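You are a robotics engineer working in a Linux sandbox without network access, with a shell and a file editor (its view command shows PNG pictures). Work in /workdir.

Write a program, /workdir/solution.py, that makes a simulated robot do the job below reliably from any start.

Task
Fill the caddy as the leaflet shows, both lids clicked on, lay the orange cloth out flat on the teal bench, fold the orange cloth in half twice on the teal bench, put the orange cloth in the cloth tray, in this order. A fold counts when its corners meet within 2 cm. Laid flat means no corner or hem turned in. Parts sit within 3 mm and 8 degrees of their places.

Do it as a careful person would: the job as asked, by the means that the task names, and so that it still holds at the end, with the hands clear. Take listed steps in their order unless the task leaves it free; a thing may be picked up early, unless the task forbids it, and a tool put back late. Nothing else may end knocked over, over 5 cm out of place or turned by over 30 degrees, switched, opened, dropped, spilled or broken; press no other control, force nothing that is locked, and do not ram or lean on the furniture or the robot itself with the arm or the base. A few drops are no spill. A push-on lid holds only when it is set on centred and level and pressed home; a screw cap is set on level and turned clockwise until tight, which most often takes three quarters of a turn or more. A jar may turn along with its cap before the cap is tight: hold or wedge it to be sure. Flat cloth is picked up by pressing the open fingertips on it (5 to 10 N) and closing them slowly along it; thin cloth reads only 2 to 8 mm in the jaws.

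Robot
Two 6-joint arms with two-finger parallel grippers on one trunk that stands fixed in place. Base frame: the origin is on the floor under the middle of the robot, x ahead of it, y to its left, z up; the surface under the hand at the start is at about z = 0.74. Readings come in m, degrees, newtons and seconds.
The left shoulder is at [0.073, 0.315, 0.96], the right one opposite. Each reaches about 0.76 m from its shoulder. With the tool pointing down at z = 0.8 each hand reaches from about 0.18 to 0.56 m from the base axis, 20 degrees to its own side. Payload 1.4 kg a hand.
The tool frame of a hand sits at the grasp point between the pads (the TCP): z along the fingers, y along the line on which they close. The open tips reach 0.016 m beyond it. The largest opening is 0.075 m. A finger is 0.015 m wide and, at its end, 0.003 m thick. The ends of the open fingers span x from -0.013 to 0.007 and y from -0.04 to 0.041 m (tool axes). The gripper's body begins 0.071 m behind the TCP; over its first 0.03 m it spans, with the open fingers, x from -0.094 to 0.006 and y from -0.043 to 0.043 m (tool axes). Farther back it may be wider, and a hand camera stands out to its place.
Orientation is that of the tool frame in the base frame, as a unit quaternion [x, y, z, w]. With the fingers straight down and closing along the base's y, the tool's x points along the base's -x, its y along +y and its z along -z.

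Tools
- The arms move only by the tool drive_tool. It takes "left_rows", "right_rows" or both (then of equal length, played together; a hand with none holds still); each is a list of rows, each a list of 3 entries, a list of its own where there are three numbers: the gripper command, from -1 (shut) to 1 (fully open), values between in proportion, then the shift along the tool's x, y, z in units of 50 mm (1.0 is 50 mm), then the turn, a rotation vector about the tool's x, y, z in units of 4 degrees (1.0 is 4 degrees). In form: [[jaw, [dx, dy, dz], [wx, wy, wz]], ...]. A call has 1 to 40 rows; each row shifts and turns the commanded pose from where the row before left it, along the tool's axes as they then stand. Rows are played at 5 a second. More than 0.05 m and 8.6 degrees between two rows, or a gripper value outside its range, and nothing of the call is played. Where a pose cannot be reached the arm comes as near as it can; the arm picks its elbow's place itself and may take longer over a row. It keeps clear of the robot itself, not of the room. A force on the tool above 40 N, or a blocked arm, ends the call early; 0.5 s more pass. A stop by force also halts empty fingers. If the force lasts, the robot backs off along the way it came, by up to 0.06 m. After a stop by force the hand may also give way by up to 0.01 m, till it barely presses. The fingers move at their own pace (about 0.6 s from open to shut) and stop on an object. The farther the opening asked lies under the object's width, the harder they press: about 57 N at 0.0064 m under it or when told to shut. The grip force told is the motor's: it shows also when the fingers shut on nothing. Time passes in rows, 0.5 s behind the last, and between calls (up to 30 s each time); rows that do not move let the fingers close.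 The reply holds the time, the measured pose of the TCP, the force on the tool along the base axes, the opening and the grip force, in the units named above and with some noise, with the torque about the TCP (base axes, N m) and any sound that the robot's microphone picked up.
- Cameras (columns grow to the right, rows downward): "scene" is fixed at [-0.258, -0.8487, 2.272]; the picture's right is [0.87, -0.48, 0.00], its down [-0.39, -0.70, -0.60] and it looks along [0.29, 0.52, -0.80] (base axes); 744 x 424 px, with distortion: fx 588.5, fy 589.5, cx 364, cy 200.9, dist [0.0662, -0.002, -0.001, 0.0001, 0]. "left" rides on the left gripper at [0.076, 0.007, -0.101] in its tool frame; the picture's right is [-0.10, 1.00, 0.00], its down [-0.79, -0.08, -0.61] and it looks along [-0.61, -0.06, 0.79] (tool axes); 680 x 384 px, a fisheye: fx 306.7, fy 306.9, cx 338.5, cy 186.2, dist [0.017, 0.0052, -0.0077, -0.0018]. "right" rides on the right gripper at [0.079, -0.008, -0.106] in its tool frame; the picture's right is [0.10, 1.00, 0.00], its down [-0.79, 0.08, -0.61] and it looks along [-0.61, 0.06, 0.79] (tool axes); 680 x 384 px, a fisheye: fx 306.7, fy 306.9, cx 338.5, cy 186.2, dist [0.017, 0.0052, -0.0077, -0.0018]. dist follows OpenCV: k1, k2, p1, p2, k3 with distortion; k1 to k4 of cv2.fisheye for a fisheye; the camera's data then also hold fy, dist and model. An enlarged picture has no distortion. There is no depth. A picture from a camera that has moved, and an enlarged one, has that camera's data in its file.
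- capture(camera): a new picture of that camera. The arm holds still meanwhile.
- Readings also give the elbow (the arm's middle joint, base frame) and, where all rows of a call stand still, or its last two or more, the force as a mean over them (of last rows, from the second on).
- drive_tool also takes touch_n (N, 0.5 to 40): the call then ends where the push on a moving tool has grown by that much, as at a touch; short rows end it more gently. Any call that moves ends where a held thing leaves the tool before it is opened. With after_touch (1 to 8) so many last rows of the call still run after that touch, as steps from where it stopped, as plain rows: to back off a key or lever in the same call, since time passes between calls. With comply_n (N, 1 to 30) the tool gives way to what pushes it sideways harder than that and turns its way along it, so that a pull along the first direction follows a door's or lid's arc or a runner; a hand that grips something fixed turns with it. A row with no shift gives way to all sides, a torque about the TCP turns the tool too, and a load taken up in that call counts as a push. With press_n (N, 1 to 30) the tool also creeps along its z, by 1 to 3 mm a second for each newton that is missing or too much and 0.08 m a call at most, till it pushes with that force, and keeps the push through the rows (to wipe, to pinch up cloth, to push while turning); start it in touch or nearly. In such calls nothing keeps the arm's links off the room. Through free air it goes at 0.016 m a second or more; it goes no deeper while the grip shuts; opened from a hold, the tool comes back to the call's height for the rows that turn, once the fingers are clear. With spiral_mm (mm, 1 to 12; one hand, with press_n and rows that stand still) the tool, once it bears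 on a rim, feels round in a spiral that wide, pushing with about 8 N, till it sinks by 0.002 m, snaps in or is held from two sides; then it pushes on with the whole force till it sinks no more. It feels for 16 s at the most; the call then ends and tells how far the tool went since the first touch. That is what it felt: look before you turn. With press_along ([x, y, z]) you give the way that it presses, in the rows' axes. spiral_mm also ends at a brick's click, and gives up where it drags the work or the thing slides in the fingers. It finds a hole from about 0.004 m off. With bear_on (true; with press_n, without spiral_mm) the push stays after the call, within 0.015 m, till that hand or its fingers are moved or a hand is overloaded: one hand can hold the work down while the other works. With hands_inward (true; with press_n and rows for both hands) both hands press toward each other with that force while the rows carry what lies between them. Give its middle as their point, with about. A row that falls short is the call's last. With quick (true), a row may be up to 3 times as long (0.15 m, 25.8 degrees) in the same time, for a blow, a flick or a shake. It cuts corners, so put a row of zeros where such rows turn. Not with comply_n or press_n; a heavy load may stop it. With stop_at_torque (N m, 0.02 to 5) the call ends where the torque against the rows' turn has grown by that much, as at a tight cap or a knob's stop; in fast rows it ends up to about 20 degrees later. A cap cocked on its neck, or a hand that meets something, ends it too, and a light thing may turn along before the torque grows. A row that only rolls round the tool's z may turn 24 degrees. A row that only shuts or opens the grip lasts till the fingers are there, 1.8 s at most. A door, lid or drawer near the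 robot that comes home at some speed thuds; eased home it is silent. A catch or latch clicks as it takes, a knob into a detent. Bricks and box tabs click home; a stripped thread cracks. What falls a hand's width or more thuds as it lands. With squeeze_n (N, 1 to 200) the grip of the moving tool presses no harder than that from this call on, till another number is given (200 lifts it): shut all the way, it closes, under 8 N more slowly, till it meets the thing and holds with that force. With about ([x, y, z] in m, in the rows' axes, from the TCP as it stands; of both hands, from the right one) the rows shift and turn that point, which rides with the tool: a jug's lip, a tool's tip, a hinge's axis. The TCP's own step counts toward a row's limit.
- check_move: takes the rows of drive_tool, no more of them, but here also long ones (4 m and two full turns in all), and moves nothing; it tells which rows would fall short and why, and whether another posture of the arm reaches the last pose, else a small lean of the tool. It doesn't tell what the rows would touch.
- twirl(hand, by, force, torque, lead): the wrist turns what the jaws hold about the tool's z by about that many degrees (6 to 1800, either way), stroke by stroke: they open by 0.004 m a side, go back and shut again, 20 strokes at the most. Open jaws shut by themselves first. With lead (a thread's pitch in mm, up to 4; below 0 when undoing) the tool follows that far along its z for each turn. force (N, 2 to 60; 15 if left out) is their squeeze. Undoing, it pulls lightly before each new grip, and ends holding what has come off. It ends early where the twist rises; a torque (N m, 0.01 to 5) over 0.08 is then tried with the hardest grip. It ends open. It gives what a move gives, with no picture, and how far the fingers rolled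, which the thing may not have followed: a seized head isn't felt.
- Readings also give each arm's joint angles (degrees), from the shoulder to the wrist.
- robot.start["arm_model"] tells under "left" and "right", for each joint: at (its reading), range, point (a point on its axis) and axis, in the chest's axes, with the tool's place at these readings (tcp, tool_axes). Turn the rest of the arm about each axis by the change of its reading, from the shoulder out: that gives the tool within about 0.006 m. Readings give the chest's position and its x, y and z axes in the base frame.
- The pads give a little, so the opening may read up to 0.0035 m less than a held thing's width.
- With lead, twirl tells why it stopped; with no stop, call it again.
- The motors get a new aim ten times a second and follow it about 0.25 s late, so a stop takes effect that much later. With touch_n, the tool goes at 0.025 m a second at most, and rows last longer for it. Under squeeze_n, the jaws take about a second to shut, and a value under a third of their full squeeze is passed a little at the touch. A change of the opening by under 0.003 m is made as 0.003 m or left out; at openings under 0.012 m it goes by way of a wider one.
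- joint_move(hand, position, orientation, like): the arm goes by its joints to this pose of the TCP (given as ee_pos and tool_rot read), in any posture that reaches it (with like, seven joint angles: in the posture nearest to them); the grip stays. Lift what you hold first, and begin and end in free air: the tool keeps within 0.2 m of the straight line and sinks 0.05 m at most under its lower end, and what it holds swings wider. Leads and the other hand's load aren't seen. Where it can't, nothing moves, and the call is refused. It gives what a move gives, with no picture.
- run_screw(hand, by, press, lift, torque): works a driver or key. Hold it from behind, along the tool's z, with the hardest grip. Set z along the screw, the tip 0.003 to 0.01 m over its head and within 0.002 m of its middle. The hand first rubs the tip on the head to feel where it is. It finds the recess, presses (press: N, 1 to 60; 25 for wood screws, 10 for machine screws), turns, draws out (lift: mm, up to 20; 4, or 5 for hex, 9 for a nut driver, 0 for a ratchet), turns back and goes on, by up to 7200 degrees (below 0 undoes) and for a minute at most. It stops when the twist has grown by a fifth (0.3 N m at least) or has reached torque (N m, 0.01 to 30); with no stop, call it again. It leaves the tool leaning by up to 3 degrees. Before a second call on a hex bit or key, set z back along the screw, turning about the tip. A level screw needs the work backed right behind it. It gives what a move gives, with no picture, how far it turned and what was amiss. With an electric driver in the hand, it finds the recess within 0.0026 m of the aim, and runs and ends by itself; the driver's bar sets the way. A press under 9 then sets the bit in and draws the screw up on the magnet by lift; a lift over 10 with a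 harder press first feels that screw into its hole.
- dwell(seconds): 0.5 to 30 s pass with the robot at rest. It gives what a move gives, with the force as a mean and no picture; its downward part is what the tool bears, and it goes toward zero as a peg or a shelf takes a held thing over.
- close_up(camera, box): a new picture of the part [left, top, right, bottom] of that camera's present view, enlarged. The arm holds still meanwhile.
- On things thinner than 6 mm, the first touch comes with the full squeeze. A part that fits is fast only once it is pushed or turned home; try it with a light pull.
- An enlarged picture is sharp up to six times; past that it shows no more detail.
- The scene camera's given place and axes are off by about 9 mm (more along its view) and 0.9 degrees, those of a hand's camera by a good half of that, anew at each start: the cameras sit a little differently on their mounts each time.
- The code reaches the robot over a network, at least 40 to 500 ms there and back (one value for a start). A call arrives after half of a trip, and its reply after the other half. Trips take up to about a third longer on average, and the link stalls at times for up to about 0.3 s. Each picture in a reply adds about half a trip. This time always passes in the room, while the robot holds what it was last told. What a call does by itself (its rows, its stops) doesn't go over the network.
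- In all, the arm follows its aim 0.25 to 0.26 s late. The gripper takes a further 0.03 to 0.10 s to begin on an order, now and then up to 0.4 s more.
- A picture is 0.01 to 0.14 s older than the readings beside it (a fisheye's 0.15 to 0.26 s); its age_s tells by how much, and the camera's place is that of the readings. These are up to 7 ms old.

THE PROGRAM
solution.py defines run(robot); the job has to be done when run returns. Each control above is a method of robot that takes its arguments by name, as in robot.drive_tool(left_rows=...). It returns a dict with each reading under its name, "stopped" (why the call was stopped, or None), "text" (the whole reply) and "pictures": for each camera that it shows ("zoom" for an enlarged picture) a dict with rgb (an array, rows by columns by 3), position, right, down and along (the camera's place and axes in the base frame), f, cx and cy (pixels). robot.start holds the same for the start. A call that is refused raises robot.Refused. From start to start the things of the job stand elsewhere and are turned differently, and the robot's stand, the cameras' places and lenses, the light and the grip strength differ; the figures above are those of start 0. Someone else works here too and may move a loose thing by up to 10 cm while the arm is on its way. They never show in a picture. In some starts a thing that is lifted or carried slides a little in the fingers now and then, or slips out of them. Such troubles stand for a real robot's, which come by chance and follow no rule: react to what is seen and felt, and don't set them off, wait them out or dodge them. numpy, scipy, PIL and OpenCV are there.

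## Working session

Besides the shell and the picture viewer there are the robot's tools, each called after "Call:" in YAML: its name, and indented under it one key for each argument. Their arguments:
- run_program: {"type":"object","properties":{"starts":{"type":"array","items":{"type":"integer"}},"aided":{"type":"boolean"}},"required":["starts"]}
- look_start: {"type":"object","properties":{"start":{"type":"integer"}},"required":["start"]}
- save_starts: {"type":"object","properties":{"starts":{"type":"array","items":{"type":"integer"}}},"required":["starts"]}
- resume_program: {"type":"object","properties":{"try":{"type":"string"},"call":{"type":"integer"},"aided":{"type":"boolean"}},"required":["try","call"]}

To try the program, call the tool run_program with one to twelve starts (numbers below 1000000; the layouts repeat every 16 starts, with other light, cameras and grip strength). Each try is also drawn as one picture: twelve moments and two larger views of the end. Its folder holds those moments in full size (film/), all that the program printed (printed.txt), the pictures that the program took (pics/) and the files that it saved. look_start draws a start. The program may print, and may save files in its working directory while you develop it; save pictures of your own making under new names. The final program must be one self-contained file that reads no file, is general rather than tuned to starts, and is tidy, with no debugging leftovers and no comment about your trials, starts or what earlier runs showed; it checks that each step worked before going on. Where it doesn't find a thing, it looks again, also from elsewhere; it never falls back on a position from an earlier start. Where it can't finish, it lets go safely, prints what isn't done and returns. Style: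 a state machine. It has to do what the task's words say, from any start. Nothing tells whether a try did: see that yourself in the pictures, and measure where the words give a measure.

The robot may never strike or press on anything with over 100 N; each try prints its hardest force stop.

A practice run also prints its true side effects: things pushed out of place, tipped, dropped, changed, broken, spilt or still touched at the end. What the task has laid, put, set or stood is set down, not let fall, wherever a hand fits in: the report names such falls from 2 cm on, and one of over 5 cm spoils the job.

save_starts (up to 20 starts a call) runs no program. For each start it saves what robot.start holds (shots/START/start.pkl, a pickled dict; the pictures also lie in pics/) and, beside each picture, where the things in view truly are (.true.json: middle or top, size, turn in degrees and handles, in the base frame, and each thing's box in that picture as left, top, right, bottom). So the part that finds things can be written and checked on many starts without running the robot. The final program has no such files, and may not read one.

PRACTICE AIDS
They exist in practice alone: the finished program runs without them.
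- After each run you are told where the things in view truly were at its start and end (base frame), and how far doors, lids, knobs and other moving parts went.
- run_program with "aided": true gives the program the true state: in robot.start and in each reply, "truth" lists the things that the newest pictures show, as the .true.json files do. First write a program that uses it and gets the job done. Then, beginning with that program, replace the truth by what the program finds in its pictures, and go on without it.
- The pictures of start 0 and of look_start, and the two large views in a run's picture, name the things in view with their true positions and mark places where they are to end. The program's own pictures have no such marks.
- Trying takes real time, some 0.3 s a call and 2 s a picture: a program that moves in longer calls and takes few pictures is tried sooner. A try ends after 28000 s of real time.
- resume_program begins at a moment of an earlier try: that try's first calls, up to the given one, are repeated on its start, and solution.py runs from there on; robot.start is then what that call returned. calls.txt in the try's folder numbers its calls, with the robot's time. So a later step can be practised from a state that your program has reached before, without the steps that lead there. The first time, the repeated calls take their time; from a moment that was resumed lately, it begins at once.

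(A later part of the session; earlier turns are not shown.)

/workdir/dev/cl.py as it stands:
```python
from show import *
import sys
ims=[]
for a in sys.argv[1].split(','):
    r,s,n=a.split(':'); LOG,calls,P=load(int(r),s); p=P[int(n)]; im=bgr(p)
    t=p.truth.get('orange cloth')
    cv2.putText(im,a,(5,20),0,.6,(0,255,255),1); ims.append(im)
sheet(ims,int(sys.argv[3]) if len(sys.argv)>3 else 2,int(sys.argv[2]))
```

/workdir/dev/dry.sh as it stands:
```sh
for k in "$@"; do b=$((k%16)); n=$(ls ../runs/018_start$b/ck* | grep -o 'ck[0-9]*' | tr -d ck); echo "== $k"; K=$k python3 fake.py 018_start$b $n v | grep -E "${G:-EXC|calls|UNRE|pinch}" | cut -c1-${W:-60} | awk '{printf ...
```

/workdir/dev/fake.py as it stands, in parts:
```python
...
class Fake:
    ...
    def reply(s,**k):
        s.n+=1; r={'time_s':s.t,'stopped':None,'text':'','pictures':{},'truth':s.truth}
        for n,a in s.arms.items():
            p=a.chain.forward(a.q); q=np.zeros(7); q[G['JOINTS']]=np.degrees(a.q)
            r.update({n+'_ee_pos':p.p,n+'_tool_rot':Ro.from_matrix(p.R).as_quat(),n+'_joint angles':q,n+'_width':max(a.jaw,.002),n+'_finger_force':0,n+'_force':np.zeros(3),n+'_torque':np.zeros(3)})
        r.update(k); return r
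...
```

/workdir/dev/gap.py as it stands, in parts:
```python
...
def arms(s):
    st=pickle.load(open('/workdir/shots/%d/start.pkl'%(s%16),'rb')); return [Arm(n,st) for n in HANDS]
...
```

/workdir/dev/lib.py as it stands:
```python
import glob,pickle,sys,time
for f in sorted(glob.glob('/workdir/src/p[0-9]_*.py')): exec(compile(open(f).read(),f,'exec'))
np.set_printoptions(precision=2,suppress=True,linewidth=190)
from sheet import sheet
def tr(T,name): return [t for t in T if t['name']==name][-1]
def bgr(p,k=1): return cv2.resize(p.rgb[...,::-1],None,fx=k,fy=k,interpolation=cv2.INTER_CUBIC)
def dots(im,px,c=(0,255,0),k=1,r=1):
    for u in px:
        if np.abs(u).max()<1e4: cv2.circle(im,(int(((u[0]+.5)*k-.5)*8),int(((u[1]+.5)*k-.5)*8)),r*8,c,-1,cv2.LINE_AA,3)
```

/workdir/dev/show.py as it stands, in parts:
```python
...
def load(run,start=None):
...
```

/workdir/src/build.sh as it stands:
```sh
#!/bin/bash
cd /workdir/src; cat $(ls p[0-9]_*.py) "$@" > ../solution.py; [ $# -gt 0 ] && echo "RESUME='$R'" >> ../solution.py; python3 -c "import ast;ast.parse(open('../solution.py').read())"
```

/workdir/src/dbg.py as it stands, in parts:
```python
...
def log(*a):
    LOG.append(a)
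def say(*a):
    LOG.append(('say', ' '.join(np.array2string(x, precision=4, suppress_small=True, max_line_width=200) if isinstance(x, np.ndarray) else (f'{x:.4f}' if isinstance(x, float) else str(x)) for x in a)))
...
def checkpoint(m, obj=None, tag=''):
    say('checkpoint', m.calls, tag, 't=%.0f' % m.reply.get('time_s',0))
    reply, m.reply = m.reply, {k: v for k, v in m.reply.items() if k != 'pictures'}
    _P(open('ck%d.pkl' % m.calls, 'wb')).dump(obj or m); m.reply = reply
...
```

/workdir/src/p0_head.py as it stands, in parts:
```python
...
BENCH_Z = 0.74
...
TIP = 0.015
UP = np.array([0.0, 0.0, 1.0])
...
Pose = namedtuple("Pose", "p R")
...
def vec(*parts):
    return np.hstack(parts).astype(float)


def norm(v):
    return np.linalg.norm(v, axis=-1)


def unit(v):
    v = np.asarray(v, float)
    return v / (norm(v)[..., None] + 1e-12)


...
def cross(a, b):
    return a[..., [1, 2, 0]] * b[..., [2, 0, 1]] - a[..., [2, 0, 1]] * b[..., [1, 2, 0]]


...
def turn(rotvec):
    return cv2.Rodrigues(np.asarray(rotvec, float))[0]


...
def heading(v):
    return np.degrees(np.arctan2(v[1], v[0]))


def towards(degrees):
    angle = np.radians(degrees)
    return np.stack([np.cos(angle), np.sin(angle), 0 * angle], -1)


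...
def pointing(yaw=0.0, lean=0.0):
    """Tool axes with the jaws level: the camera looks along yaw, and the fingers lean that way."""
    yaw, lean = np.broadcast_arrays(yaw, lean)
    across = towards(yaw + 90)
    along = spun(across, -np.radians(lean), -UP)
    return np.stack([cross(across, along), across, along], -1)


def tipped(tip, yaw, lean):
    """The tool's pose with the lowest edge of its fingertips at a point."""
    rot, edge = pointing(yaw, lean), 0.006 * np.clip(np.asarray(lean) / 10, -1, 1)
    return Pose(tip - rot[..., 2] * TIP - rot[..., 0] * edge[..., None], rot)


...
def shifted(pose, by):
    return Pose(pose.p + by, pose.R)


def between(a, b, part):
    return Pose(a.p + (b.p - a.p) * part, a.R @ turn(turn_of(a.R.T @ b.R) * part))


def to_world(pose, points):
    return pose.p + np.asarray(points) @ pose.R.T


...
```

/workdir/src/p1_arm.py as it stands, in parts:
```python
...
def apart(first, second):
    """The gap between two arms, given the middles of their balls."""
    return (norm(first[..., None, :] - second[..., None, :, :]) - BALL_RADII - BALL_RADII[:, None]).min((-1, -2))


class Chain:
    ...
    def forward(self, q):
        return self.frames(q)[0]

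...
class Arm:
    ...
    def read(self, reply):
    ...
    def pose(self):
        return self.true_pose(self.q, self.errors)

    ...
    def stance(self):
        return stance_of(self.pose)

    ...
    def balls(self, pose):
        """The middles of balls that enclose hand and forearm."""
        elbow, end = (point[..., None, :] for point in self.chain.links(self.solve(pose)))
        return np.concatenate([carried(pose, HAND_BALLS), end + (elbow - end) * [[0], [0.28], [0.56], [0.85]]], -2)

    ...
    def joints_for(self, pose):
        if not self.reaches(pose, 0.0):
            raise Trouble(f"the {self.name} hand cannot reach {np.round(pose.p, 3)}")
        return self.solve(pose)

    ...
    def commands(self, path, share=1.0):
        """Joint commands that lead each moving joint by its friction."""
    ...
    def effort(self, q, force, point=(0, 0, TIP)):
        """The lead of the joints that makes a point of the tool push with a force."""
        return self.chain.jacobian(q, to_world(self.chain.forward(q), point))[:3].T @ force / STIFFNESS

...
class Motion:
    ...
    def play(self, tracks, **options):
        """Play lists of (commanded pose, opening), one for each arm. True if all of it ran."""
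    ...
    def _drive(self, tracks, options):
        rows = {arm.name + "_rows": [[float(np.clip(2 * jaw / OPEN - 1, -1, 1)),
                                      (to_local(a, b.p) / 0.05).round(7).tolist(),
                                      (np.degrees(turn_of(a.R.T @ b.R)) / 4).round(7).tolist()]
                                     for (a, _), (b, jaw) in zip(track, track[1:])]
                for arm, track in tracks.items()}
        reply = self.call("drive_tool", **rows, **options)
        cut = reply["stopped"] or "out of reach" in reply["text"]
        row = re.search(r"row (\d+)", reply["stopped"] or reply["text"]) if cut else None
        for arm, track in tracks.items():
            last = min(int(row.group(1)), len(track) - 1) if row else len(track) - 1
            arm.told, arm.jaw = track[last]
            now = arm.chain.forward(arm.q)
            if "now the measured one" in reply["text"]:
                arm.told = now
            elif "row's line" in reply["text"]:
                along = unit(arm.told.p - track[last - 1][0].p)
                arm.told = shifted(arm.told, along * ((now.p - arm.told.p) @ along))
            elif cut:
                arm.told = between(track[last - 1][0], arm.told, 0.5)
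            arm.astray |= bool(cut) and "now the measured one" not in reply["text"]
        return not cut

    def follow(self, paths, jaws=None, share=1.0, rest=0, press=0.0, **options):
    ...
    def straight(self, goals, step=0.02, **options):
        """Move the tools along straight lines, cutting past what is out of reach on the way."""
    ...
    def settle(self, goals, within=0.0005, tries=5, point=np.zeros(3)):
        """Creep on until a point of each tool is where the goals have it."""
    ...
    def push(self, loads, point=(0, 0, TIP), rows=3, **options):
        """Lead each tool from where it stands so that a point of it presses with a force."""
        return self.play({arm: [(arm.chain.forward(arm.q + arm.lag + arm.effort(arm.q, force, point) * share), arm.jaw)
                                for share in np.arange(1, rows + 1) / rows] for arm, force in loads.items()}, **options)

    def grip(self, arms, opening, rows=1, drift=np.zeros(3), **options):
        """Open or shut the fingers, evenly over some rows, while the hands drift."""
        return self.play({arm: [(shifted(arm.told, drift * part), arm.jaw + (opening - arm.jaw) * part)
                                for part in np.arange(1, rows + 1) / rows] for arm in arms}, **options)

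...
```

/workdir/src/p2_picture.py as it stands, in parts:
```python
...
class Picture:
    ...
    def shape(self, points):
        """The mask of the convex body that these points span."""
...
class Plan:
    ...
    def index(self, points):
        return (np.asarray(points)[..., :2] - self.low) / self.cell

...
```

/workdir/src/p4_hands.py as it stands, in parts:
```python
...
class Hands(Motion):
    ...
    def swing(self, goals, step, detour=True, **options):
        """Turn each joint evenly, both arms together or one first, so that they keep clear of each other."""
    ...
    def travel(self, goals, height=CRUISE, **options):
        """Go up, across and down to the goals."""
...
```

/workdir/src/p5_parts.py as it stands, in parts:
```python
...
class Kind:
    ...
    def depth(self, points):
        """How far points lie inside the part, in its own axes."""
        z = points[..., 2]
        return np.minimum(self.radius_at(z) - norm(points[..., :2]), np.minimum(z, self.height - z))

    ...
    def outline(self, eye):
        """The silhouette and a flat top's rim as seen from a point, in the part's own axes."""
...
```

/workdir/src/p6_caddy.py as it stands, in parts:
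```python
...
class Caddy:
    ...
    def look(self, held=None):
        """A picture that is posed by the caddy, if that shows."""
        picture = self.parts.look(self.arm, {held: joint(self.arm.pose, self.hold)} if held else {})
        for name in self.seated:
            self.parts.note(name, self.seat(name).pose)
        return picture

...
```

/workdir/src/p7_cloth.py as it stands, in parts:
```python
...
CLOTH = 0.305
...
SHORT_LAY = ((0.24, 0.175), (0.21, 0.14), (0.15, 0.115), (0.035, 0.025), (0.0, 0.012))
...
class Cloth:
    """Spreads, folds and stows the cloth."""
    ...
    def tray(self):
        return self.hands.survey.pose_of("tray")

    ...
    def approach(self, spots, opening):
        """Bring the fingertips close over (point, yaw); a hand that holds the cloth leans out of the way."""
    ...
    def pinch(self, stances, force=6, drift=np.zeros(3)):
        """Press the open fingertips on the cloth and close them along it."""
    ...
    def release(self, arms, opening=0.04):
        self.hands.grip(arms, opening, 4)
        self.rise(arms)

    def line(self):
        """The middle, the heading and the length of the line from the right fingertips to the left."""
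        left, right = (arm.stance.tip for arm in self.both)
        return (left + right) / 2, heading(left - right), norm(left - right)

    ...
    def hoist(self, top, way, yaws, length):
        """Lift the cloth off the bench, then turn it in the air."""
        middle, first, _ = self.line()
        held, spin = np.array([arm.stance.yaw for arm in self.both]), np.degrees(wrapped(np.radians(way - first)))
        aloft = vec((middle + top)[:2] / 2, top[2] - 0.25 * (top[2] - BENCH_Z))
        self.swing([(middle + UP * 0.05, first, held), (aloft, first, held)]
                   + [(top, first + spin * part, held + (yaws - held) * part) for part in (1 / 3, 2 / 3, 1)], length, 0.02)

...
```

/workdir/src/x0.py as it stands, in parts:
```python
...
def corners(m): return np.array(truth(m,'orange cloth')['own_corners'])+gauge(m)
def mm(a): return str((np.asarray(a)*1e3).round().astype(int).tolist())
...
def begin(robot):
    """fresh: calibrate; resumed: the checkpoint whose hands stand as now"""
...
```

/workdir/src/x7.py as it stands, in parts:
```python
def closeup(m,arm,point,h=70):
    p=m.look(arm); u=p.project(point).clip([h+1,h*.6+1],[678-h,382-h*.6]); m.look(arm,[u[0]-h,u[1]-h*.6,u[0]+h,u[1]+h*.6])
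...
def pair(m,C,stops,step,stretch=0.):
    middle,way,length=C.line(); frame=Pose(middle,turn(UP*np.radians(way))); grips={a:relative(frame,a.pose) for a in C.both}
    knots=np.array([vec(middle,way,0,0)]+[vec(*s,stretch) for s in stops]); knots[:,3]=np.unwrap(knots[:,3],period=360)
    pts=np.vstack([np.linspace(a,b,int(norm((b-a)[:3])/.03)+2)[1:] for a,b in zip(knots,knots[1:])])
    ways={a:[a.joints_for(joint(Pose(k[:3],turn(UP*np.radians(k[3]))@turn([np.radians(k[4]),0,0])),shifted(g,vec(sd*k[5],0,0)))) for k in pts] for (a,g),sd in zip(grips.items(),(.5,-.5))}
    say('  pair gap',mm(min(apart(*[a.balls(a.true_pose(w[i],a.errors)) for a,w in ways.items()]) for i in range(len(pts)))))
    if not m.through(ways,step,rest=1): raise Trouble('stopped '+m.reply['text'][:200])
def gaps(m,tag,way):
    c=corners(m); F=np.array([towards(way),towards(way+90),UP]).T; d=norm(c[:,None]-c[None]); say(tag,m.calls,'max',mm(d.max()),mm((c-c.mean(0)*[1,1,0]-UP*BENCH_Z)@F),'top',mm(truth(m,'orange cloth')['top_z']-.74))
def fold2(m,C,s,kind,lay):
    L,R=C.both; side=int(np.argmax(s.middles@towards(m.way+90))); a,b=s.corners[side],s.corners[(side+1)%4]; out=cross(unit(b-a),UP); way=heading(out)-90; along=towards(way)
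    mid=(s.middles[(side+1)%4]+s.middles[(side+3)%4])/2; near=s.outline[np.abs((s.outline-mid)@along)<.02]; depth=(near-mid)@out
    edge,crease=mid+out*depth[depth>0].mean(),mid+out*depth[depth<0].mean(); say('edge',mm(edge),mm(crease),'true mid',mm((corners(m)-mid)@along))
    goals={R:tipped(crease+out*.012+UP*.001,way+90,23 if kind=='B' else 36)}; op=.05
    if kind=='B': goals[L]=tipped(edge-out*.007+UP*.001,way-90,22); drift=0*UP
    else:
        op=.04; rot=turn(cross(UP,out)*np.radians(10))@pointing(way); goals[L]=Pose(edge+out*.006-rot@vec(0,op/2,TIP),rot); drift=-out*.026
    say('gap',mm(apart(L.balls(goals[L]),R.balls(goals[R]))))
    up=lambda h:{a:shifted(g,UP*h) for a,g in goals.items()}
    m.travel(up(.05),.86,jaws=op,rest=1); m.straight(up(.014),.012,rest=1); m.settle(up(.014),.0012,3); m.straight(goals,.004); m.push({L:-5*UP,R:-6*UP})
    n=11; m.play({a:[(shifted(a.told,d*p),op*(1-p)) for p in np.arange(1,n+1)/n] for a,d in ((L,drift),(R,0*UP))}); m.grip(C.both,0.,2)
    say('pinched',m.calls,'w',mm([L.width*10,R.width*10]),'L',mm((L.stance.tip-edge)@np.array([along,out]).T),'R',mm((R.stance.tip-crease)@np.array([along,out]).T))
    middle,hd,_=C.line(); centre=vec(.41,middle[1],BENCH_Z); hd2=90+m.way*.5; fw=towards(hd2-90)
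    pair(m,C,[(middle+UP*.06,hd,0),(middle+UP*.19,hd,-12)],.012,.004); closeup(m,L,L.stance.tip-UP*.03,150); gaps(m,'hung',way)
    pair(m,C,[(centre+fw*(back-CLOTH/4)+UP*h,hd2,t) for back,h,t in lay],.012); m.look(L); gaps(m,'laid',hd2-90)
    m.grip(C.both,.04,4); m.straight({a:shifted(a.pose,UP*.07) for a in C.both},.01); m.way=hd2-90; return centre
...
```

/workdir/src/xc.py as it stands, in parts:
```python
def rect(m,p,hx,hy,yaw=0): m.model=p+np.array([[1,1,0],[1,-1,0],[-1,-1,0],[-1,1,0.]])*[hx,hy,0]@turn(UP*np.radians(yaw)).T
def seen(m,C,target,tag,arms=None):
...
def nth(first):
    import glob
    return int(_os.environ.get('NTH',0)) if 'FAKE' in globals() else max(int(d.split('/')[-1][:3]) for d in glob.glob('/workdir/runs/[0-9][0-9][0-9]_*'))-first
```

Call:
resume_program:
  try: "078_start0"
  call: 145
  aided: true

```text
start 0: the program ran to its end; ended at 354 s after 24 calls; force stops 0; side effects: none; picture: runs/079_start0/film.png
truly, at the start (base frame, m): blue pump dispenser middle [0.301, 0.291, 0.777], turned 115.0 degrees; white swab tube middle [0.367, 0.352, 0.779], turned 116.0 degrees; yellow cleaner dropper middle [0.385, 0.423, 0.785], turned -160.0 degrees; red dust blower middle [0.371, 0.285, 0.79], turned 88.0 degrees; steel dispenser lid middle [0.235, 0.328, 0.747], turned -95.0 degrees; green tube lid middle [0.36, 0.19, 0.747], turned -172.0 degrees; orange cloth middle [0.378, -0.047, 0.756], its own corners [[0.403, -0.012, 0.741], [0.451, -0.062, 0.741], [0.28, -0.117, 0.741], [0.263, 0.033, 0.743]], 31% lying open; teal bench top [0.49, 0.1, 0.74], turned -90.0 degrees; cloth tray top [0.385, -0.3, 0.744], turned -90.0 degrees; cleaning caddy middle [0.485, 0.36, 0.753], turned -90.0 degrees;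 cloth tray middle [0.385, -0.3, 0.752], turned -90.0 degrees
truly, at the end (base frame, m): blue pump dispenser middle [0.301, 0.291, 0.777], turned 115.0 degrees; white swab tube middle [0.367, 0.352, 0.779], turned 116.0 degrees; yellow cleaner dropper middle [0.385, 0.423, 0.785], turned -160.0 degrees; red dust blower middle [0.371, 0.285, 0.79], turned 88.0 degrees; steel dispenser lid middle [0.235, 0.328, 0.747], turned -95.0 degrees; green tube lid middle [0.371, 0.206, 0.747], turned -107.0 degrees; orange cloth middle [0.399, -0.028, 0.745], its own corners [[0.456, 0.079, 0.742], [0.456, 0.074, 0.741], [0.448, 0.039, 0.741], [0.466, 0.034, 0.747]], 29% lying open; teal bench top [0.49, 0.1, 0.74], turned -90.0 degrees; cloth tray top [0.385, -0.3, 0.744], turned -90.0 degrees; cloth tray middle [0.385, -0.3, 0.752], turned -90.0 degrees; cleaning caddy middle [0.485, 0.36, 0.753], turned -90.0 degrees
```

Call:
resume_program:
  try: "078_start0"
  call: 145
  aided: true

```text
start 0: the program ran to its end; ended at 328 s after 11 calls; force stops 0; side effects: wiping cloth is still touched; picture: runs/080_start0/film.png
truly, at the start (base frame, m): blue pump dispenser middle [0.301, 0.291, 0.777], turned 115.0 degrees; white swab tube middle [0.367, 0.352, 0.779], turned 116.0 degrees; yellow cleaner dropper middle [0.385, 0.423, 0.785], turned -160.0 degrees; red dust blower middle [0.371, 0.285, 0.79], turned 88.0 degrees; steel dispenser lid middle [0.235, 0.328, 0.747], turned -95.0 degrees; green tube lid middle [0.36, 0.19, 0.747], turned -172.0 degrees; orange cloth middle [0.378, -0.047, 0.756], its own corners [[0.403, -0.012, 0.741], [0.451, -0.062, 0.741], [0.28, -0.117, 0.741], [0.263, 0.033, 0.743]], 31% lying open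; teal bench top [0.49, 0.1, 0.74], turned -90.0 degrees; cloth tray top [0.385, -0.3, 0.744], turned -90.0 degrees; cleaning caddy middle [0.485, 0.36, 0.753], turned -90.0 degrees; cloth tray middle [0.385, -0.3, 0.752], turned -90.0 degrees
truly, at the end (base frame, m): blue pump dispenser middle [0.301, 0.291, 0.777], turned 115.0 degrees; white swab tube middle [0.367, 0.352, 0.779], turned 116.0 degrees; yellow cleaner dropper middle [0.385, 0.423, 0.785], turned -160.0 degrees; red dust blower middle [0.371, 0.285, 0.79], turned 88.0 degrees; steel dispenser lid middle [0.235, 0.328, 0.747], turned -95.0 degrees; green tube lid middle [0.371, 0.206, 0.747], turned -107.0 degrees; orange cloth middle [0.449, -0.023, 0.749], its own corners [[0.553, 0.116, 0.741], [0.277, -0.022, 0.75], [0.309, -0.032, 0.751], [0.554, 0.087, 0.746]], 48% lying open; teal bench top [0.49, 0.1, 0.74], turned -90.0 degrees; cloth tray top [0.385, -0.3, 0.744], turned -90.0 degrees; cloth tray middle [0.385, -0.3, 0.752], turned -90.0 degrees; cleaning caddy middle [0.485, 0.36, 0.753], turned -90.0 degrees; leaflet middle [0.657, 0.419, 0.873], turned -84.0 degrees
EXC Trouble('stopped time_s: 328.3\nleft_ee_pos: [0.4032, 0.0513, 0.7941]\nleft_tool_rot: [-0.202, 0.979, -0.036, -0.019]\nleft_force: [-0.9, 0.4, -2.0]\n
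```

```bash
cd /workdir; cat runs/0{79,80}_*/say.txt | cut -c1-200
```

```text
edge [411, 57, 740] [476, -88, 740] true mid [157, -154, -156, 154]
gap 12
pinched 155 w [19, 15] L [-1, -9] R [2, 14]
  pair gap 11
hung 158 max 54 [[11, 25, 45], [-11, 18, 50], [-17, -20, 50], [17, -22, 46]] top 204
  pair gap 18
laid 160 max 47 [[5, 22, 2], [4, 17, 1], [-12, -15, 1], [3, -25, 7]] top 32
fold2 169 open 0.29 top 30 A0.29 U0.724 len [170, 162, 170, 148] span [114, 113, 121, 111] gaps [42, 46]
free 169 max 46 [[5, 22, 2], [4, 17, 1], [-12, -15, 1], [4, -24, 7]] top 30
checkpoint 169 packet t=0
edge [411, 57, 740] [476, -88, 740] true mid [157, -154, -156, 154]
gap 23
pinched 155 w [20, 17] L [-3, -5] R [-1, 14]
  pair gap 22
EXC Trouble('stopped time_s: 328.3\nleft_ee_pos: [0.4032, 0.0513, 0.7941]\nleft_tool_rot: [-0.202, 0.979, -0.036, -0.019]\nleft_force: [-0.9, 0.4, -2.0]\nleft_torque: [-0.06, 0.0, 0.05]\nleft_width: 0
```

```bash
cd /workdir/dev; python3 - <<'E'
from show import *
for r in (75,76,79): print(r,list(load(r,0)[2]))
E
python3 cl.py 75:0:159,76:0:159,79:0:158,79:0:160,79:0:165,79:0:166 680
```

```text
75 [158, 159]
76 [158, 159]
79 [157, 158, 160, 165, 166, 168, 169]
```

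View /workdir/v/a.png

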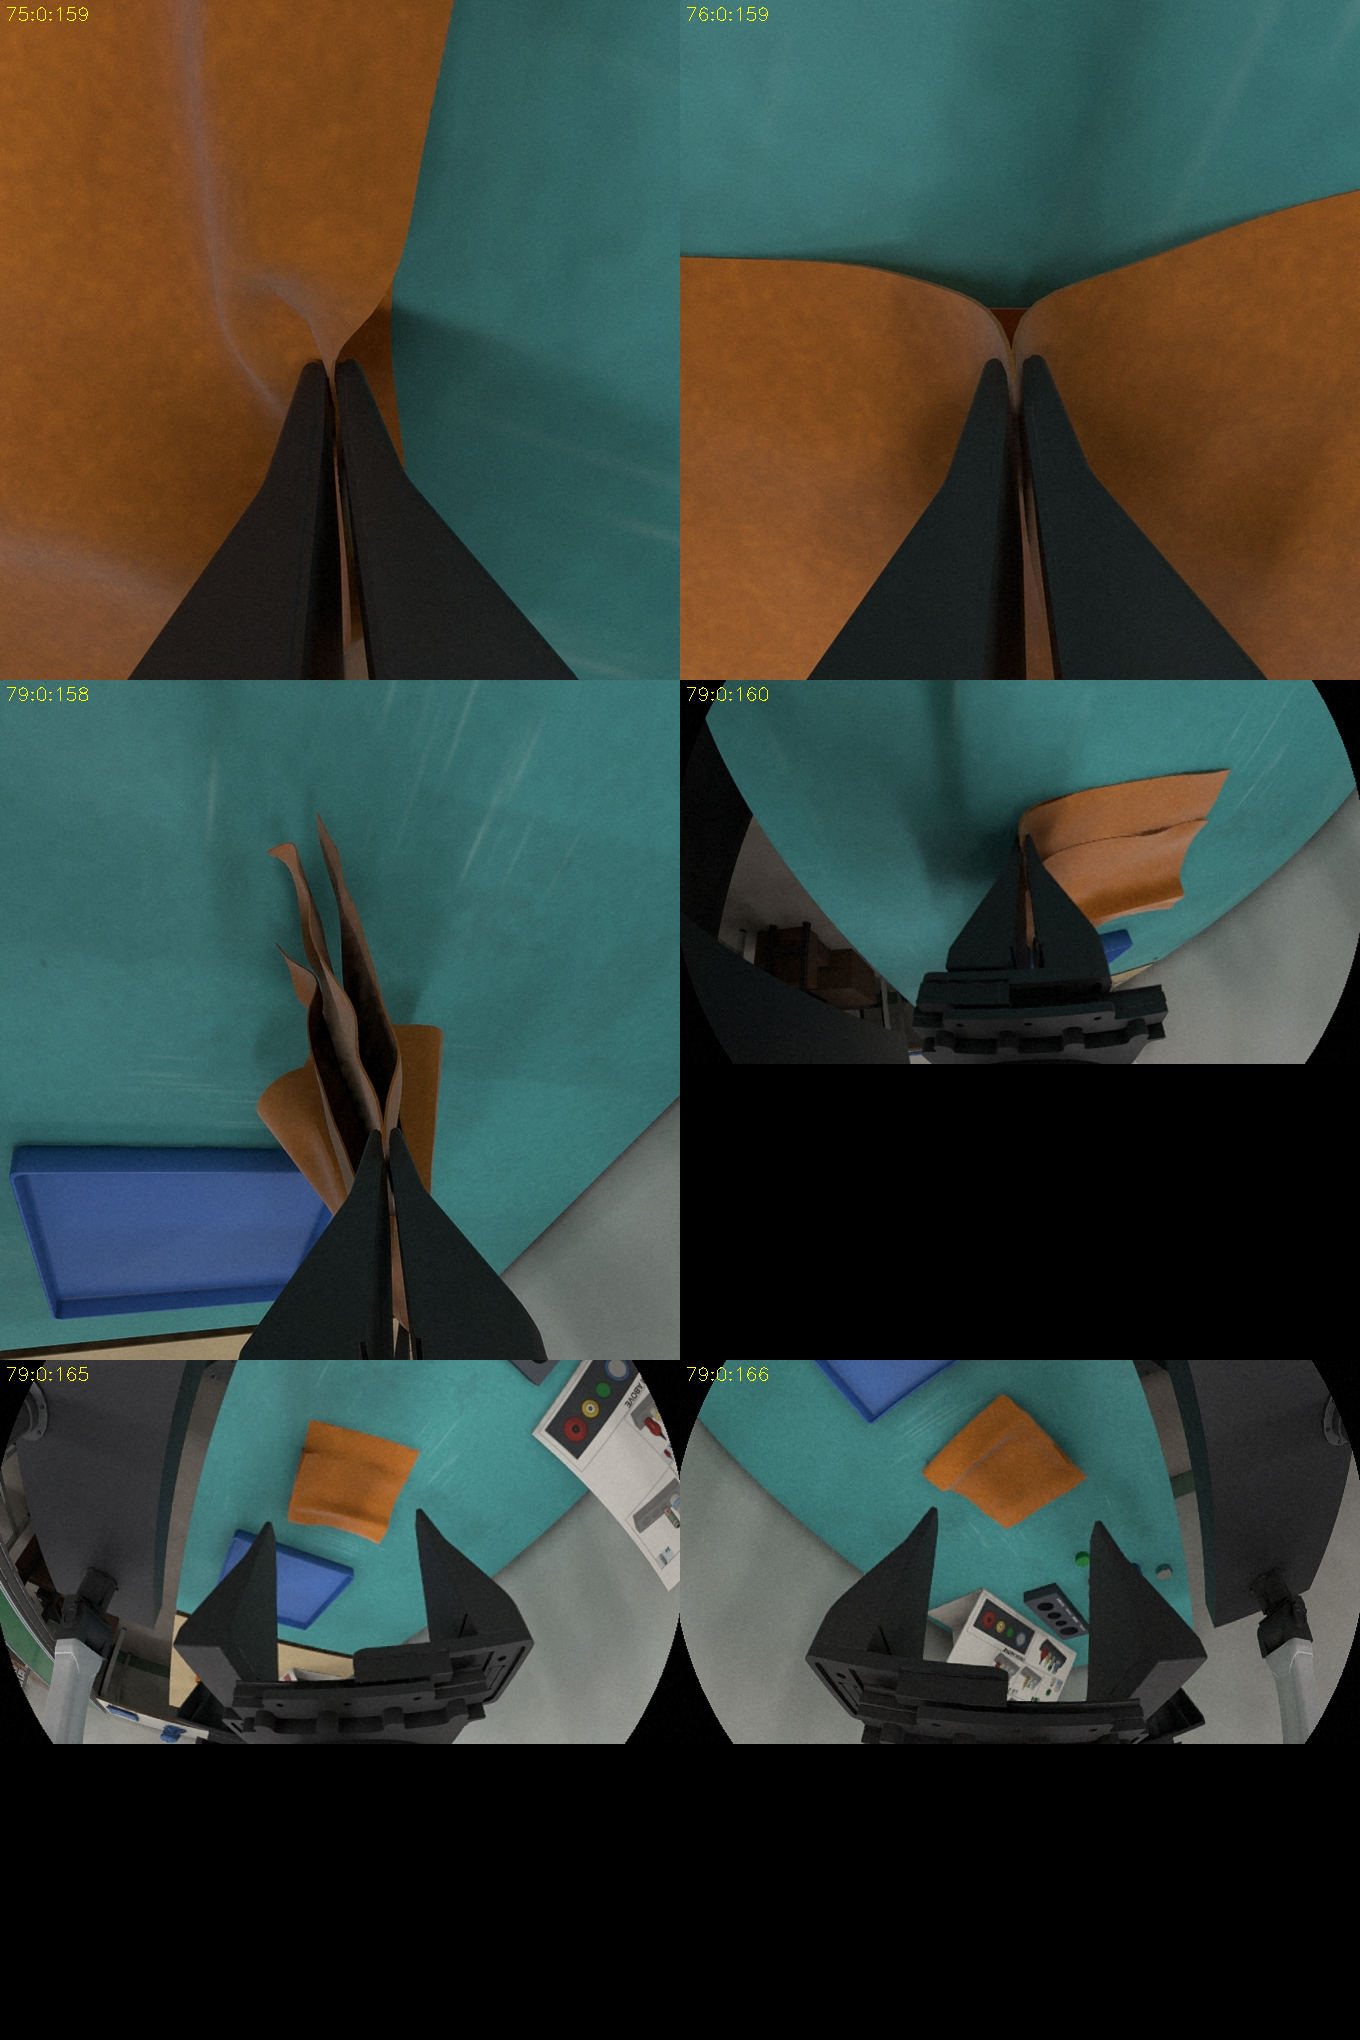

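```bash
cd /workdir/src; python3 - <<'E'
s=open('x7.py').read()
s=s[:s.index('def fold2')]
s+='''
def plough(m,plans,n):
    """plans: arm -> (poses, jaws, force)"""
    return m.play({a:[(a.chain.forward(q+a.effort(q,f)),j) for q,j in zip(a.commands([a.joints_for(p) for p in ps]),js)] for a,(ps,js,f) in plans.items()})
def fold2(m,C,s,op,roll,outside,more,force,inside,lay):
    L,R=C.both; side=int(np.argmax(s.middles@towards(m.way+90))); a,b=s.corners[side],s.corners[(side+1)%4]; out=cross(unit(b-a),UP); way=heading(out)-90; along=towards(way); F=np.array([along,out,UP]).T
    mid=(s.middles[(side+1)%4]+s.middles[(side+3)%4])/2; near=s.outline[np.abs((s.outline-mid)@along)<.02]; depth=(near-mid)@out
    edge,crease=mid+out*depth[depth>0].mean(),mid+out*depth[depth<0].mean(); say('edge',mm(edge),mm(crease),'true',mm((corners(m)-edge)@F))
    rot=turn(cross(UP,out)*np.radians(roll))@pointing(way); at=lambda o,j:Pose(edge+out*o-rot@vec(0,j/2,TIP),rot)
    goals={R:tipped(crease+out*inside+UP*.001,way+90,38),L:at(outside,op)}
    say('gap',mm(apart(L.balls(at(outside-op-more,0)),R.balls(goals[R]))))
    up=lambda h:{a:shifted(g,UP*h) for a,g in goals.items()}
    m.travel(up(.05),.86,jaws=.05,rest=1); m.grip([L],op); m.straight(up(.014),.012,rest=1); m.settle(up(.014),.0012,3); m.straight(goals,.004); m.push({L:-force*UP,R:-6*UP})
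    m.grip([R],0.,11); m.grip([R],0.,2); say(' down',mm((to_world(L.pose,vec(0,op/2,TIP))-edge)@F),'roll %.1f'%np.degrees(np.arcsin(-L.pose.R[2,1])))
    ts=np.linspace(0,1,14)[1:]; tr=(op+more)*ts; js=np.minimum(op,op+more-tr)
    for i,j in ((0,6),(6,13)):
        plough(m,{L:([at(outside-t,j_) for t,j_ in zip(tr[i:j],js[i:j])],js[i:j],-force*UP-out*force*.5)},0); say(' outer',mm((to_world(L.pose,vec(0,L.width/2,TIP))-edge)@F),'plan',mm(outside-tr[j-1]),'roll %.1f'%np.degrees(np.arcsin(-L.pose.R[2,1])),'w',mm(L.width))
        if i==0: closeup(m,L,L.stance.tip,130)
    m.grip([L],0.,2)
    say('pinched',m.calls,'w',mm([L.width*10,R.width*10]),'L',mm((L.stance.tip-edge)@F),'R',mm((R.stance.tip-crease)@F))
    middle,hd,ln=C.line(); centre=vec(.41,middle[1],BENCH_Z); hd2=90+m.way*.5; fw=towards(hd2-90)
    pair(m,C,[(middle+UP*.04,hd,0)],.008,.125-ln); closeup(m,L,L.stance.tip-UP*.01,130)
    pair(m,C,[(middle+UP*.19,hd,-12)],.012); closeup(m,L,L.stance.tip-UP*.05,150); gaps(m,'hung',way)
    pair(m,C,[(centre+fw*(back-CLOTH/4)+UP*h,hd2,t) for back,h,t in lay],.012); m.look(L); gaps(m,'laid',hd2-90)
    m.grip(C.both,.03,4); m.straight({a:shifted(a.pose,UP*.07) for a in C.both},.01); m.way=hd2-90; return centre
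def fold1(m,C,shape,delta,way=28.):
    ends=shape.middles[[3,1]]; ends+=unit(ends[::-1]-ends)*[[.012],[.012]]; ends-=unit(shape.middles[2]-shape.middles[0])*delta
    C.pinch(C.approach({arm:(end,heading(ends[0]-ends[1])) for arm,end in zip(C.both,ends)},.05))
    centre=vec(.43,max(-.01,C.tray.p[1]+.27),BENCH_Z)
    stops=[(centre+towards(way+90)*(back-CLOTH/4)+UP*height,way,np.array([way,way])) for back,height in SHORT_LAY]
    length=C.line()[2]+.003; C.hoist(*stops[0],length); C.swing(stops[1:],length,.012); C.release(C.both); return centre
LAY2=((.2,.18,-10),(.18,.145,-10),(.13,.11,-10),(.035,.03,-5),(0,.015,0))
def work(robot):
    m=begin(robot); C=Cloth(m); k=nth(81)
    if 'FAKE' in globals(): m.maps={}; m.way=28.; rect(m,vec(.43,-.01,.74),.152,.076,28); m.strip=seen(m,C,C.site,'x'); m.truth={'orange cloth':{'own_corners':m.model,'top_z':0},'cleaning caddy':{'centre':[0,0]},'cloth tray':{'centre':[0,0]}}
    if not hasattr(m,'strip'): c=fold1(m,C,m.flat,.004); m.way=28.; m.strip=seen(m,C,c,'fold1'); checkpoint(m,tag='strip')
    c=fold2(m,C,m.strip,*[(.036,5,.007,.004,4,.008)][k],LAY2)
    rect(m,c,.076,.076,m.way); m.packet=seen(m,C,c,'fold2'); gaps(m,'free',m.way); checkpoint(m,tag='packet')
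'''
open('x7.py','w').write(s)
E
R=069_start0/ck124 ./build.sh dbg.py x0.py xc.py x7.py; cd ../dev; for n in 0; do NTH=$n G="EXC|UNR|calls|gap |outer" W=150 bash dry.sh 0; done
```

```text
== 0
calls 37 t 56 | gap -4 |  outer [2, -17, -6] plan -11 roll 5.9 w 22 |  outer [3, -40, -7] plan -33 roll 6.5 w 2 |   pair gap 1 |   pair gap 10 |   pair gap 10 | 
```

```bash
cd /workdir/dev; python3 - <<'E'
from show import *
LOG,calls,P=load(80,0); r=calls[max(calls)][4]; print(r['stopped']); print(r['text'][-400:])
E
```

```text
stopped in row 6 (left hand): the held thing left the tool; the commanded pose is now the measured one
, 0.0, 66.6, 63.9, 54.1, -95.6]
right_elbow: [0.2831, -0.218, 1.1092]
left joints allow a turn about the tool's z of: [180.0, -60.0]
right joints allow a turn about the tool's z of: [220.0, -20.0]
chest position: [-0.0002, 0.0, 0.96]
chest axes: [[1.0, 0.0, 0.0], [0.0, 1.0, 0.0], [0.0, 0.0, 1.0]]
stopped in row 6 (left hand): the held thing left the tool; the commanded pose is now the measured one
```

Call:
resume_program:
  try: "069_start0"
  call: 124
  aided: true

```text
start 0: the program ran to its end; ended at 366 s after 54 calls; force stops 0; side effects: none; picture: runs/081_start0/film.png
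truly, at the start (base frame, m): blue pump dispenser middle [0.301, 0.291, 0.777], turned 115.0 degrees; white swab tube middle [0.367, 0.352, 0.779], turned 116.0 degrees; yellow cleaner dropper middle [0.385, 0.423, 0.785], turned -160.0 degrees; red dust blower middle [0.371, 0.285, 0.79], turned 88.0 degrees; steel dispenser lid middle [0.235, 0.328, 0.747], turned -95.0 degrees; green tube lid middle [0.36, 0.19, 0.747], turned -172.0 degrees; orange cloth middle [0.378, -0.047, 0.756], its own corners [[0.403, -0.012, 0.741], [0.451, -0.062, 0.741], [0.28, -0.117, 0.741], [0.263, 0.033, 0.743]], 31% lying open; teal bench top [0.49, 0.1, 0.74], turned -90.0 degrees; cloth tray top [0.385, -0.3, 0.744], turned -90.0 degrees; cleaning caddy middle [0.485, 0.36, 0.753], turned -90.0 degrees; cloth tray middle [0.385, -0.3, 0.752], turned -90.0 degrees
truly, at the end (base frame, m): blue pump dispenser middle [0.301, 0.291, 0.777], turned 115.0 degrees; white swab tube middle [0.367, 0.352, 0.779], turned 116.0 degrees; yellow cleaner dropper middle [0.385, 0.423, 0.785], turned -160.0 degrees; red dust blower middle [0.371, 0.285, 0.79], turned 88.0 degrees; steel dispenser lid middle [0.235, 0.328, 0.747], turned -95.0 degrees; green tube lid middle [0.366, 0.204, 0.747], turned -160.0 degrees; orange cloth middle [0.453, -0.089, 0.755], its own corners [[0.535, -0.047, 0.741], [0.428, -0.082, 0.742], [0.416, -0.06, 0.741], [0.535, -0.045, 0.742]], 21% lying open; teal bench top [0.49, 0.1, 0.74], turned -90.0 degrees; cloth tray top [0.385, -0.3, 0.744], turned -90.0 degrees; cloth tray middle [0.385, -0.3, 0.752], turned -90.0 degrees; cleaning caddy middle [0.485, 0.36, 0.753], turned -90.0 degrees
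```

```bash
cd /workdir; cat runs/081_*/say.txt | cut -c1-200; cat > dev/cl.py <<'E'
from show import *
import sys
"""cl.py RUN[:START],... px cols [z|a] : zoom pictures (and with a all)"""
ims=[]; W=int(sys.argv[2])
for a in sys.argv[1].split(','):
    r,s,*ns=(a.split(':')+['*'])[:max(2,a.count(':')+1)]; LOG,calls,P=load(int(r),s)
    for n in map(int,ns) if ns else [n for n,p in P.items() if not p.fisheye]:
        im=bgr(P[n]); h,w=im.shape[:2]; H=int(W*.75); k=min(W/w,H/h) if w>h*1.2 else W/w; im=cv2.resize(im,None,fx=k,fy=k,interpolation=cv2.INTER_AREA); o=np.zeros((H,W,3),np.uint8); t=max((im.shape[0]-H)//2,0); im=im[t:t+H,:W]; o[:im.shape[0],:im.shape[1]]=im
        cv2.putText(o,f'{r}:{s}:{n}',(5,14),0,.45,(0,255,255),1); ims.append(o)
k=int(sys.argv[3]); ims+=[ims[0]*0]*(-len(ims)%k); cv2.imwrite('/workdir/v/a.png',np.vstack([np.hstack(ims[i:i+k]) for i in range(0,len(ims),k)]))
E
cd dev; python3 cl.py 81 420 3
```

```text
  pinch 133 l 91/-0 w1.9 [4, 0, 0] r 91/0 w1.9 [2, 3, -2]
  drop 135 l 4/36 w1.9 [592, -17, 760] r 28/5 w1.9 [347, -140, 753]
fold1 144 open 0.50 top 16 A0.51 U0.521 len [149, 312, 152, 310] span [165, 178, 182, 172] gaps [11, 18]
checkpoint 144 strip t=0
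edge [423, 42, 740] [486, -96, 740] true [[160, -13, 1], [-153, -11, 9], [-150, 6, 10], [160, -2, 1]]
gap -5
 down [0, 6, 1] roll 5.3
 outer [7, -26, 14] plan -11 roll 8.1 w 22
 outer [7, -50, 16] plan -33 roll 8.2 w 0
pinched 160 w [0, 19] L [5, -48, 16] R [7, 15, 1]
  pair gap -2
  pair gap 15
hung 166 max 137 [[68, -4, 1], [-67, -5, 3], [-68, 11, 1], [67, -1, 1]] top 185
  pair gap 26
laid 169 max 120 [[58, -2, 1], [-54, -11, 1], [-61, 14, 1], [57, -1, 3]] top 40
fold2 178 open 0.21 top 41 A0.20 U0.808 len [151, 159, 120, 127] span [92, 88, 97, 78] gaps [120, 120]
free 178 max 120 [[58, -3, 1], [-55, -11, 2], [-61, 14, 1], [58, -1, 2]] top 41
checkpoint 178 packet t=0
```

```bash
cd /workdir/dev; python3 - <<'E'
from show import *
LOG,calls,P=load(81,0)
for n in range(150,161):
    e=calls[n]; r=e[4]
    if 'left_ee_pos' in r: print(n,e[2],len(e[3].get('left_rows',[])),np.round(np.sum([x[1] for x in e[3].get('left_rows',[[0,[0,0,0]]])],0)*50,1),np.array(r['left_ee_pos'])*1e3,r['left_force'],r['stopped'],r['text'].split('chest axes')[1][55:200])
E
```

```text
150 drive_tool 2 [0.4 0.7 1.1] [420.9  28.9 772.6] [-3.4, 2.6, 1.3] None 
151 drive_tool 2 [0. 0. 0.] [421.   28.9 772.5] [-3.3, 2.0, 0.9] None 
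152 drive_tool 6 [-0.8  1.  19.3] [422.6  27.5 759. ] [0.0, -0.6, 2.1] None 
153 drive_tool 3 [ 1.7  9.1 11.7] [423.   27.9 758.2] [0.2, 0.0, 6.7] None 1.0]]
154 drive_tool 0 [0 0 0] [423.   27.1 759.2] [-0.9, 0.2, 1.6] stopped in row 10 (right hand): the held thing left the tool; the commanded pose is now the measured one 1.0]]
stopped in row 10 (right hand): the held thing left the tool; the commanded pose is now the measured one
155 drive_tool 0 [0 0 0] [423.   27.  759.4] [-0.6, 0.3, -0.2] None 
156 drive_tool 6 [ -1.7 -27.6  -5.1] [438.9   7.6 772.4] [-4.2, 3.1, 1.1] None 
159 drive_tool 7 [  0.2 -10.5   2.2] [443.7  -4.  773.1] [-4.6, 4.4, 0.2] None 
160 drive_tool 2 [0. 0. 0.] [443.4  -4.1 773.3] [-6.0, 3.3, 0.9] None 
```

```bash
cd /workdir/src; python3 - <<'E'
s=open('p1_arm.py').read()
old=s[s.index("        for arm, track in tracks.items():\n            last = min("):s.index("        return not cut\n")]
new='''        for arm, track in tracks.items():
            last = min(int(row.group(1)), len(track) - 1) if row else len(track) - 1
            arm.told, arm.jaw = track[last]
            if "row's line" in reply["text"]:
                along = unit(arm.told.p - track[last - 1][0].p)
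                arm.told = shifted(arm.told, along * ((arm.chain.forward(arm.q).p - arm.told.p) @ along))
            elif cut:
                arm.told = between(track[last - 1][0], arm.told, 0.5)
            arm.astray |= bool(cut)
        if "now the measured one" in reply["text"]:
            for arm in self.arms.values():
                arm.told, arm.astray = arm.chain.forward(arm.q), False
'''
open('p1_arm.py','w').write(s.replace(old,new))
E
cd ../dev; python3 - <<'E'
from show import *
import os,collections
seen=set(); stops=collections.Counter()
for d in sorted(glob.glob('/workdir/runs/0[2-8]*')):
    if not os.path.exists(d+'/say.txt') or 'fold1' not in open(d+'/say.txt').read(): continue
    LOG=pickle.load(open(d+'/log.pkl','rb'))
    for e in LOG:
        if e[0]=='see' and 'fold1' in e[2]:
            c=e[5]; D=norm(c[:,None]-c[None])+np.eye(4); p=D.argmin(1); pr=sorted({tuple(sorted((i,p[i]))) for i in range(4)})
            if len(pr)!=2: continue
            m=[c[list(q)].mean(0) for q in pr]; al=unit(m[0]-m[1]); out=cross(al,UP); out*=np.sign((m[0][:2]-e[3].mean(0))@out[:2])
            o=[(c[a]-c[b]) for a,b in pr]; s=[1,1 if abs(pr[0][0]-pr[1][0]) in(1,3) else -1]
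            print(d[-12:],pr,'across',[round(x@out*1e3*k) for x,k in zip(o,s)],'along',[round(x@al*1e3*k) for x,k in zip(o,s)],'dz',[round(x[2]*1e3*k) for x,k in zip(o,s)])
E
```

```text
/023_start20 [(0, np.int64(1)), (2, np.int64(3))] across [-28, -56] along [-1, -9] dz [2, 12]
s/023_start4 [(0, np.int64(1)), (2, np.int64(3))] across [5, -35] along [-3, -15] dz [-1, 13]
/024_start15 [(0, np.int64(1)), (2, np.int64(3))] across [-5, 22] along [6, -7] dz [2, -21]
/024_start20 [(0, np.int64(1)), (2, np.int64(3))] across [-1, 3] along [3, -3] dz [0, -4]
/024_start24 [(0, np.int64(1)), (2, np.int64(3))] across [13, -17] along [6, 27] dz [-5, -16]
s/025_start0 [(0, np.int64(1)), (2, np.int64(3))] across [2, 35] along [15, 22] dz [-1, 0]
/025_start16 [(0, np.int64(3)), (1, np.int64(2))] across [107, 58] along [14, 45] dz [0, -2]
s/025_start2 [(0, np.int64(3)), (1, np.int64(2))] across [6, 25] along [13, 34] dz [-3, 8]
/025_start20 [(0, np.int64(1)), (2, np.int64(3))] across [-71, -67] along [0, 32] dz [0, -16]
/025_start24 [(0, np.int64(1)), (2, np.int64(3))] across [4, 8] along [1, -2] dz [4, -4]
/025_start31 [(0, np.int64(3)), (1, np.int64(2))] across [-4, -14] along [10, 12] dz [12, 3]
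s/025_start8 [(0, np.int64(1)), (2, np.int64(3))] across [10, -12] along [21, -4] dz [1, 4]
/028_start20 [(0, np.int64(1)), (2, np.int64(3))] across [2, 13] along [3, -3] dz [1, -2]
/029_start20 [(0, np.int64(1)), (2, np.int64(3))] across [2, 13] along [3, -3] dz [1, -2]
/029_start20 [(0, np.int64(1)), (2, np.int64(3))] across [45, -28] along [-19, -3] dz [-4, -2]
/029_start20 [(0, np.int64(1)), (2, np.int64(3))] across [83, -19] along [-67, -6] dz [-9, -2]
/029_start20 [(0, np.int64(1)), (2, np.int64(3))] across [33, -19] along [-100, -7] dz [-9, -2]
/029_start20 [(0, np.int64(1)), (2, np.int64(3))] across [23, -21] along [-99, -9] dz [-9, -4]
/029_start20 [(0, np.int64(1)), (2, np.int64(3))] across [70, -22] along [-58, -8] dz [-23, -2]
/030_start20 [(0, np.int64(1)), (2, np.int64(3))] across [2, 13] along [3, -3] dz [1, -2]
/031_start20 [(0, np.int64(1)), (2, np.int64(3))] across [2, 13] along [3, -3] dz [1, -2]
/032_start20 [(0, np.int64(1)), (2, np.int64(3))] across [2, 13] along [3, -3] dz [1, -2]
/033_start20 [(0, np.int64(1)), (2, np.int64(3))] across [2, 13] along [3, -3] dz [1, -2]
/034_start20 [(0, np.int64(1)), (2, np.int64(3))] across [2, 13] along [3, -3] dz [1, -2]
/035_start20 [(0, np.int64(1)), (2, np.int64(3))] across [2, 13] along [3, -3] dz [1, -2]
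/036_start20 [(0, np.int64(1)), (2, np.int64(3))] across [2, 13] along [3, -3] dz [1, -2]
/037_start20 [(0, np.int64(1)), (2, np.int64(3))] across [2, 13] along [3, -3] dz [1, -2]
/038_start20 [(0, np.int64(1)), (2, np.int64(3))] across [2, 13] along [3, -3] dz [1, -2]
/039_start20 [(0, np.int64(1)), (2, np.int64(3))] across [2, 13] along [3, -3] dz [1, -2]
/040_start20 [(0, np.int64(1)), (2, np.int64(3))] across [2, 13] along [3, -3] dz [1, -2]
/041_start20 [(0, np.int64(1)), (2, np.int64(3))] across [2, 13] along [3, -3] dz [1, -2]
/042_start20 [(0, np.int64(1)), (2, np.int64(3))] across [1, 9] along [0, 1] dz [1, 3]
s/069_start0 [(0, np.int64(3)), (1, np.int64(2))] across [-14, -11] along [2, -2] dz [-2, -3]
/069_start16 [(0, np.int64(3)), (1, np.int64(2))] across [-22, -8] along [7, 4] dz [0, -2]
/069_start48 [(0, np.int64(3)), (1, np.int64(2))] across [-12, -11] along [1, -4] dz [-1, -2]
s/078_start0 [(0, np.int64(3)), (1, np.int64(2))] across [20, 23] along [3, 2] dz [-4, 1]
s/081_start0 [(0, np.int64(3)), (1, np.int64(2))] across [-11, -18] along [0, -2] dz [0, -1]
```

```bash
cd /workdir/src; python3 - <<'E'
s=open('x7.py').read()
s=s.replace("m.push({L:-force*UP,R:-6*UP})\n    m.grip([R],0.,11); m.grip([R],0.,2); say(","m.push({L:-force*UP})\n    say(")
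s=s.replace("    m.grip([L],0.,2)\n","    m.grip([L],0.,2); m.push({R:-6*UP})\n    for _ in range(3):\n        if m.grip([R],0.,int(R.jaw/.005)+2) and m.grip([R],0.,2): break\n        m.push({R:-6*UP})\n")
s=s.replace("k=nth(81)","k=nth(82)").replace("[(.036,5,.007,.004,4,.008)]","[(.036,5,.007,.002,4,.008),(.044,3.5,.007,-.004,5,.006)]").replace("way+90,38)","way+90,40)")
open('x7.py','w').write(s)
E
R=081_start0/ck144 ./build.sh dbg.py x0.py xc.py x7.py
```

```text
(no output)
```

Call:
resume_program:
  try: "081_start0"
  call: 144
  aided: true

```text
start 0: the program ran to its end; ended at 375 s after 35 calls; force stops 0; side effects: none; picture: runs/082_start0/film.png
truly, at the start (base frame, m): blue pump dispenser middle [0.301, 0.291, 0.777], turned 115.0 degrees; white swab tube middle [0.367, 0.352, 0.779], turned 116.0 degrees; yellow cleaner dropper middle [0.385, 0.423, 0.785], turned -160.0 degrees; red dust blower middle [0.371, 0.285, 0.79], turned 88.0 degrees; steel dispenser lid middle [0.235, 0.328, 0.747], turned -95.0 degrees; green tube lid middle [0.36, 0.19, 0.747], turned -172.0 degrees; orange cloth middle [0.378, -0.047, 0.756], its own corners [[0.403, -0.012, 0.741], [0.451, -0.062, 0.741], [0.28, -0.117, 0.741], [0.263, 0.033, 0.743]], 31% lying open; teal bench top [0.49, 0.1, 0.74], turned -90.0 degrees; cloth tray top [0.385, -0.3, 0.744], turned -90.0 degrees; cleaning caddy middle [0.485, 0.36, 0.753], turned -90.0 degrees; cloth tray middle [0.385, -0.3, 0.752], turned -90.0 degrees
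truly, at the end (base frame, m): blue pump dispenser middle [0.301, 0.291, 0.777], turned 115.0 degrees; white swab tube middle [0.367, 0.352, 0.779], turned 116.0 degrees; yellow cleaner dropper middle [0.385, 0.423, 0.785], turned -160.0 degrees; red dust blower middle [0.371, 0.285, 0.79], turned 88.0 degrees; steel dispenser lid middle [0.235, 0.328, 0.747], turned -95.0 degrees; green tube lid middle [0.366, 0.204, 0.747], turned -160.0 degrees; orange cloth middle [0.413, -0.066, 0.752], its own corners [[0.525, -0.079, 0.744], [0.494, -0.06, 0.741], [0.404, 0.056, 0.741], [0.413, 0.068, 0.741]], 31% lying open; teal bench top [0.49, 0.1, 0.74], turned -90.0 degrees; cloth tray top [0.385, -0.3, 0.744], turned -90.0 degrees; cloth tray middle [0.385, -0.3, 0.752], turned -90.0 degrees; cleaning caddy middle [0.485, 0.36, 0.753], turned -90.0 degrees
```

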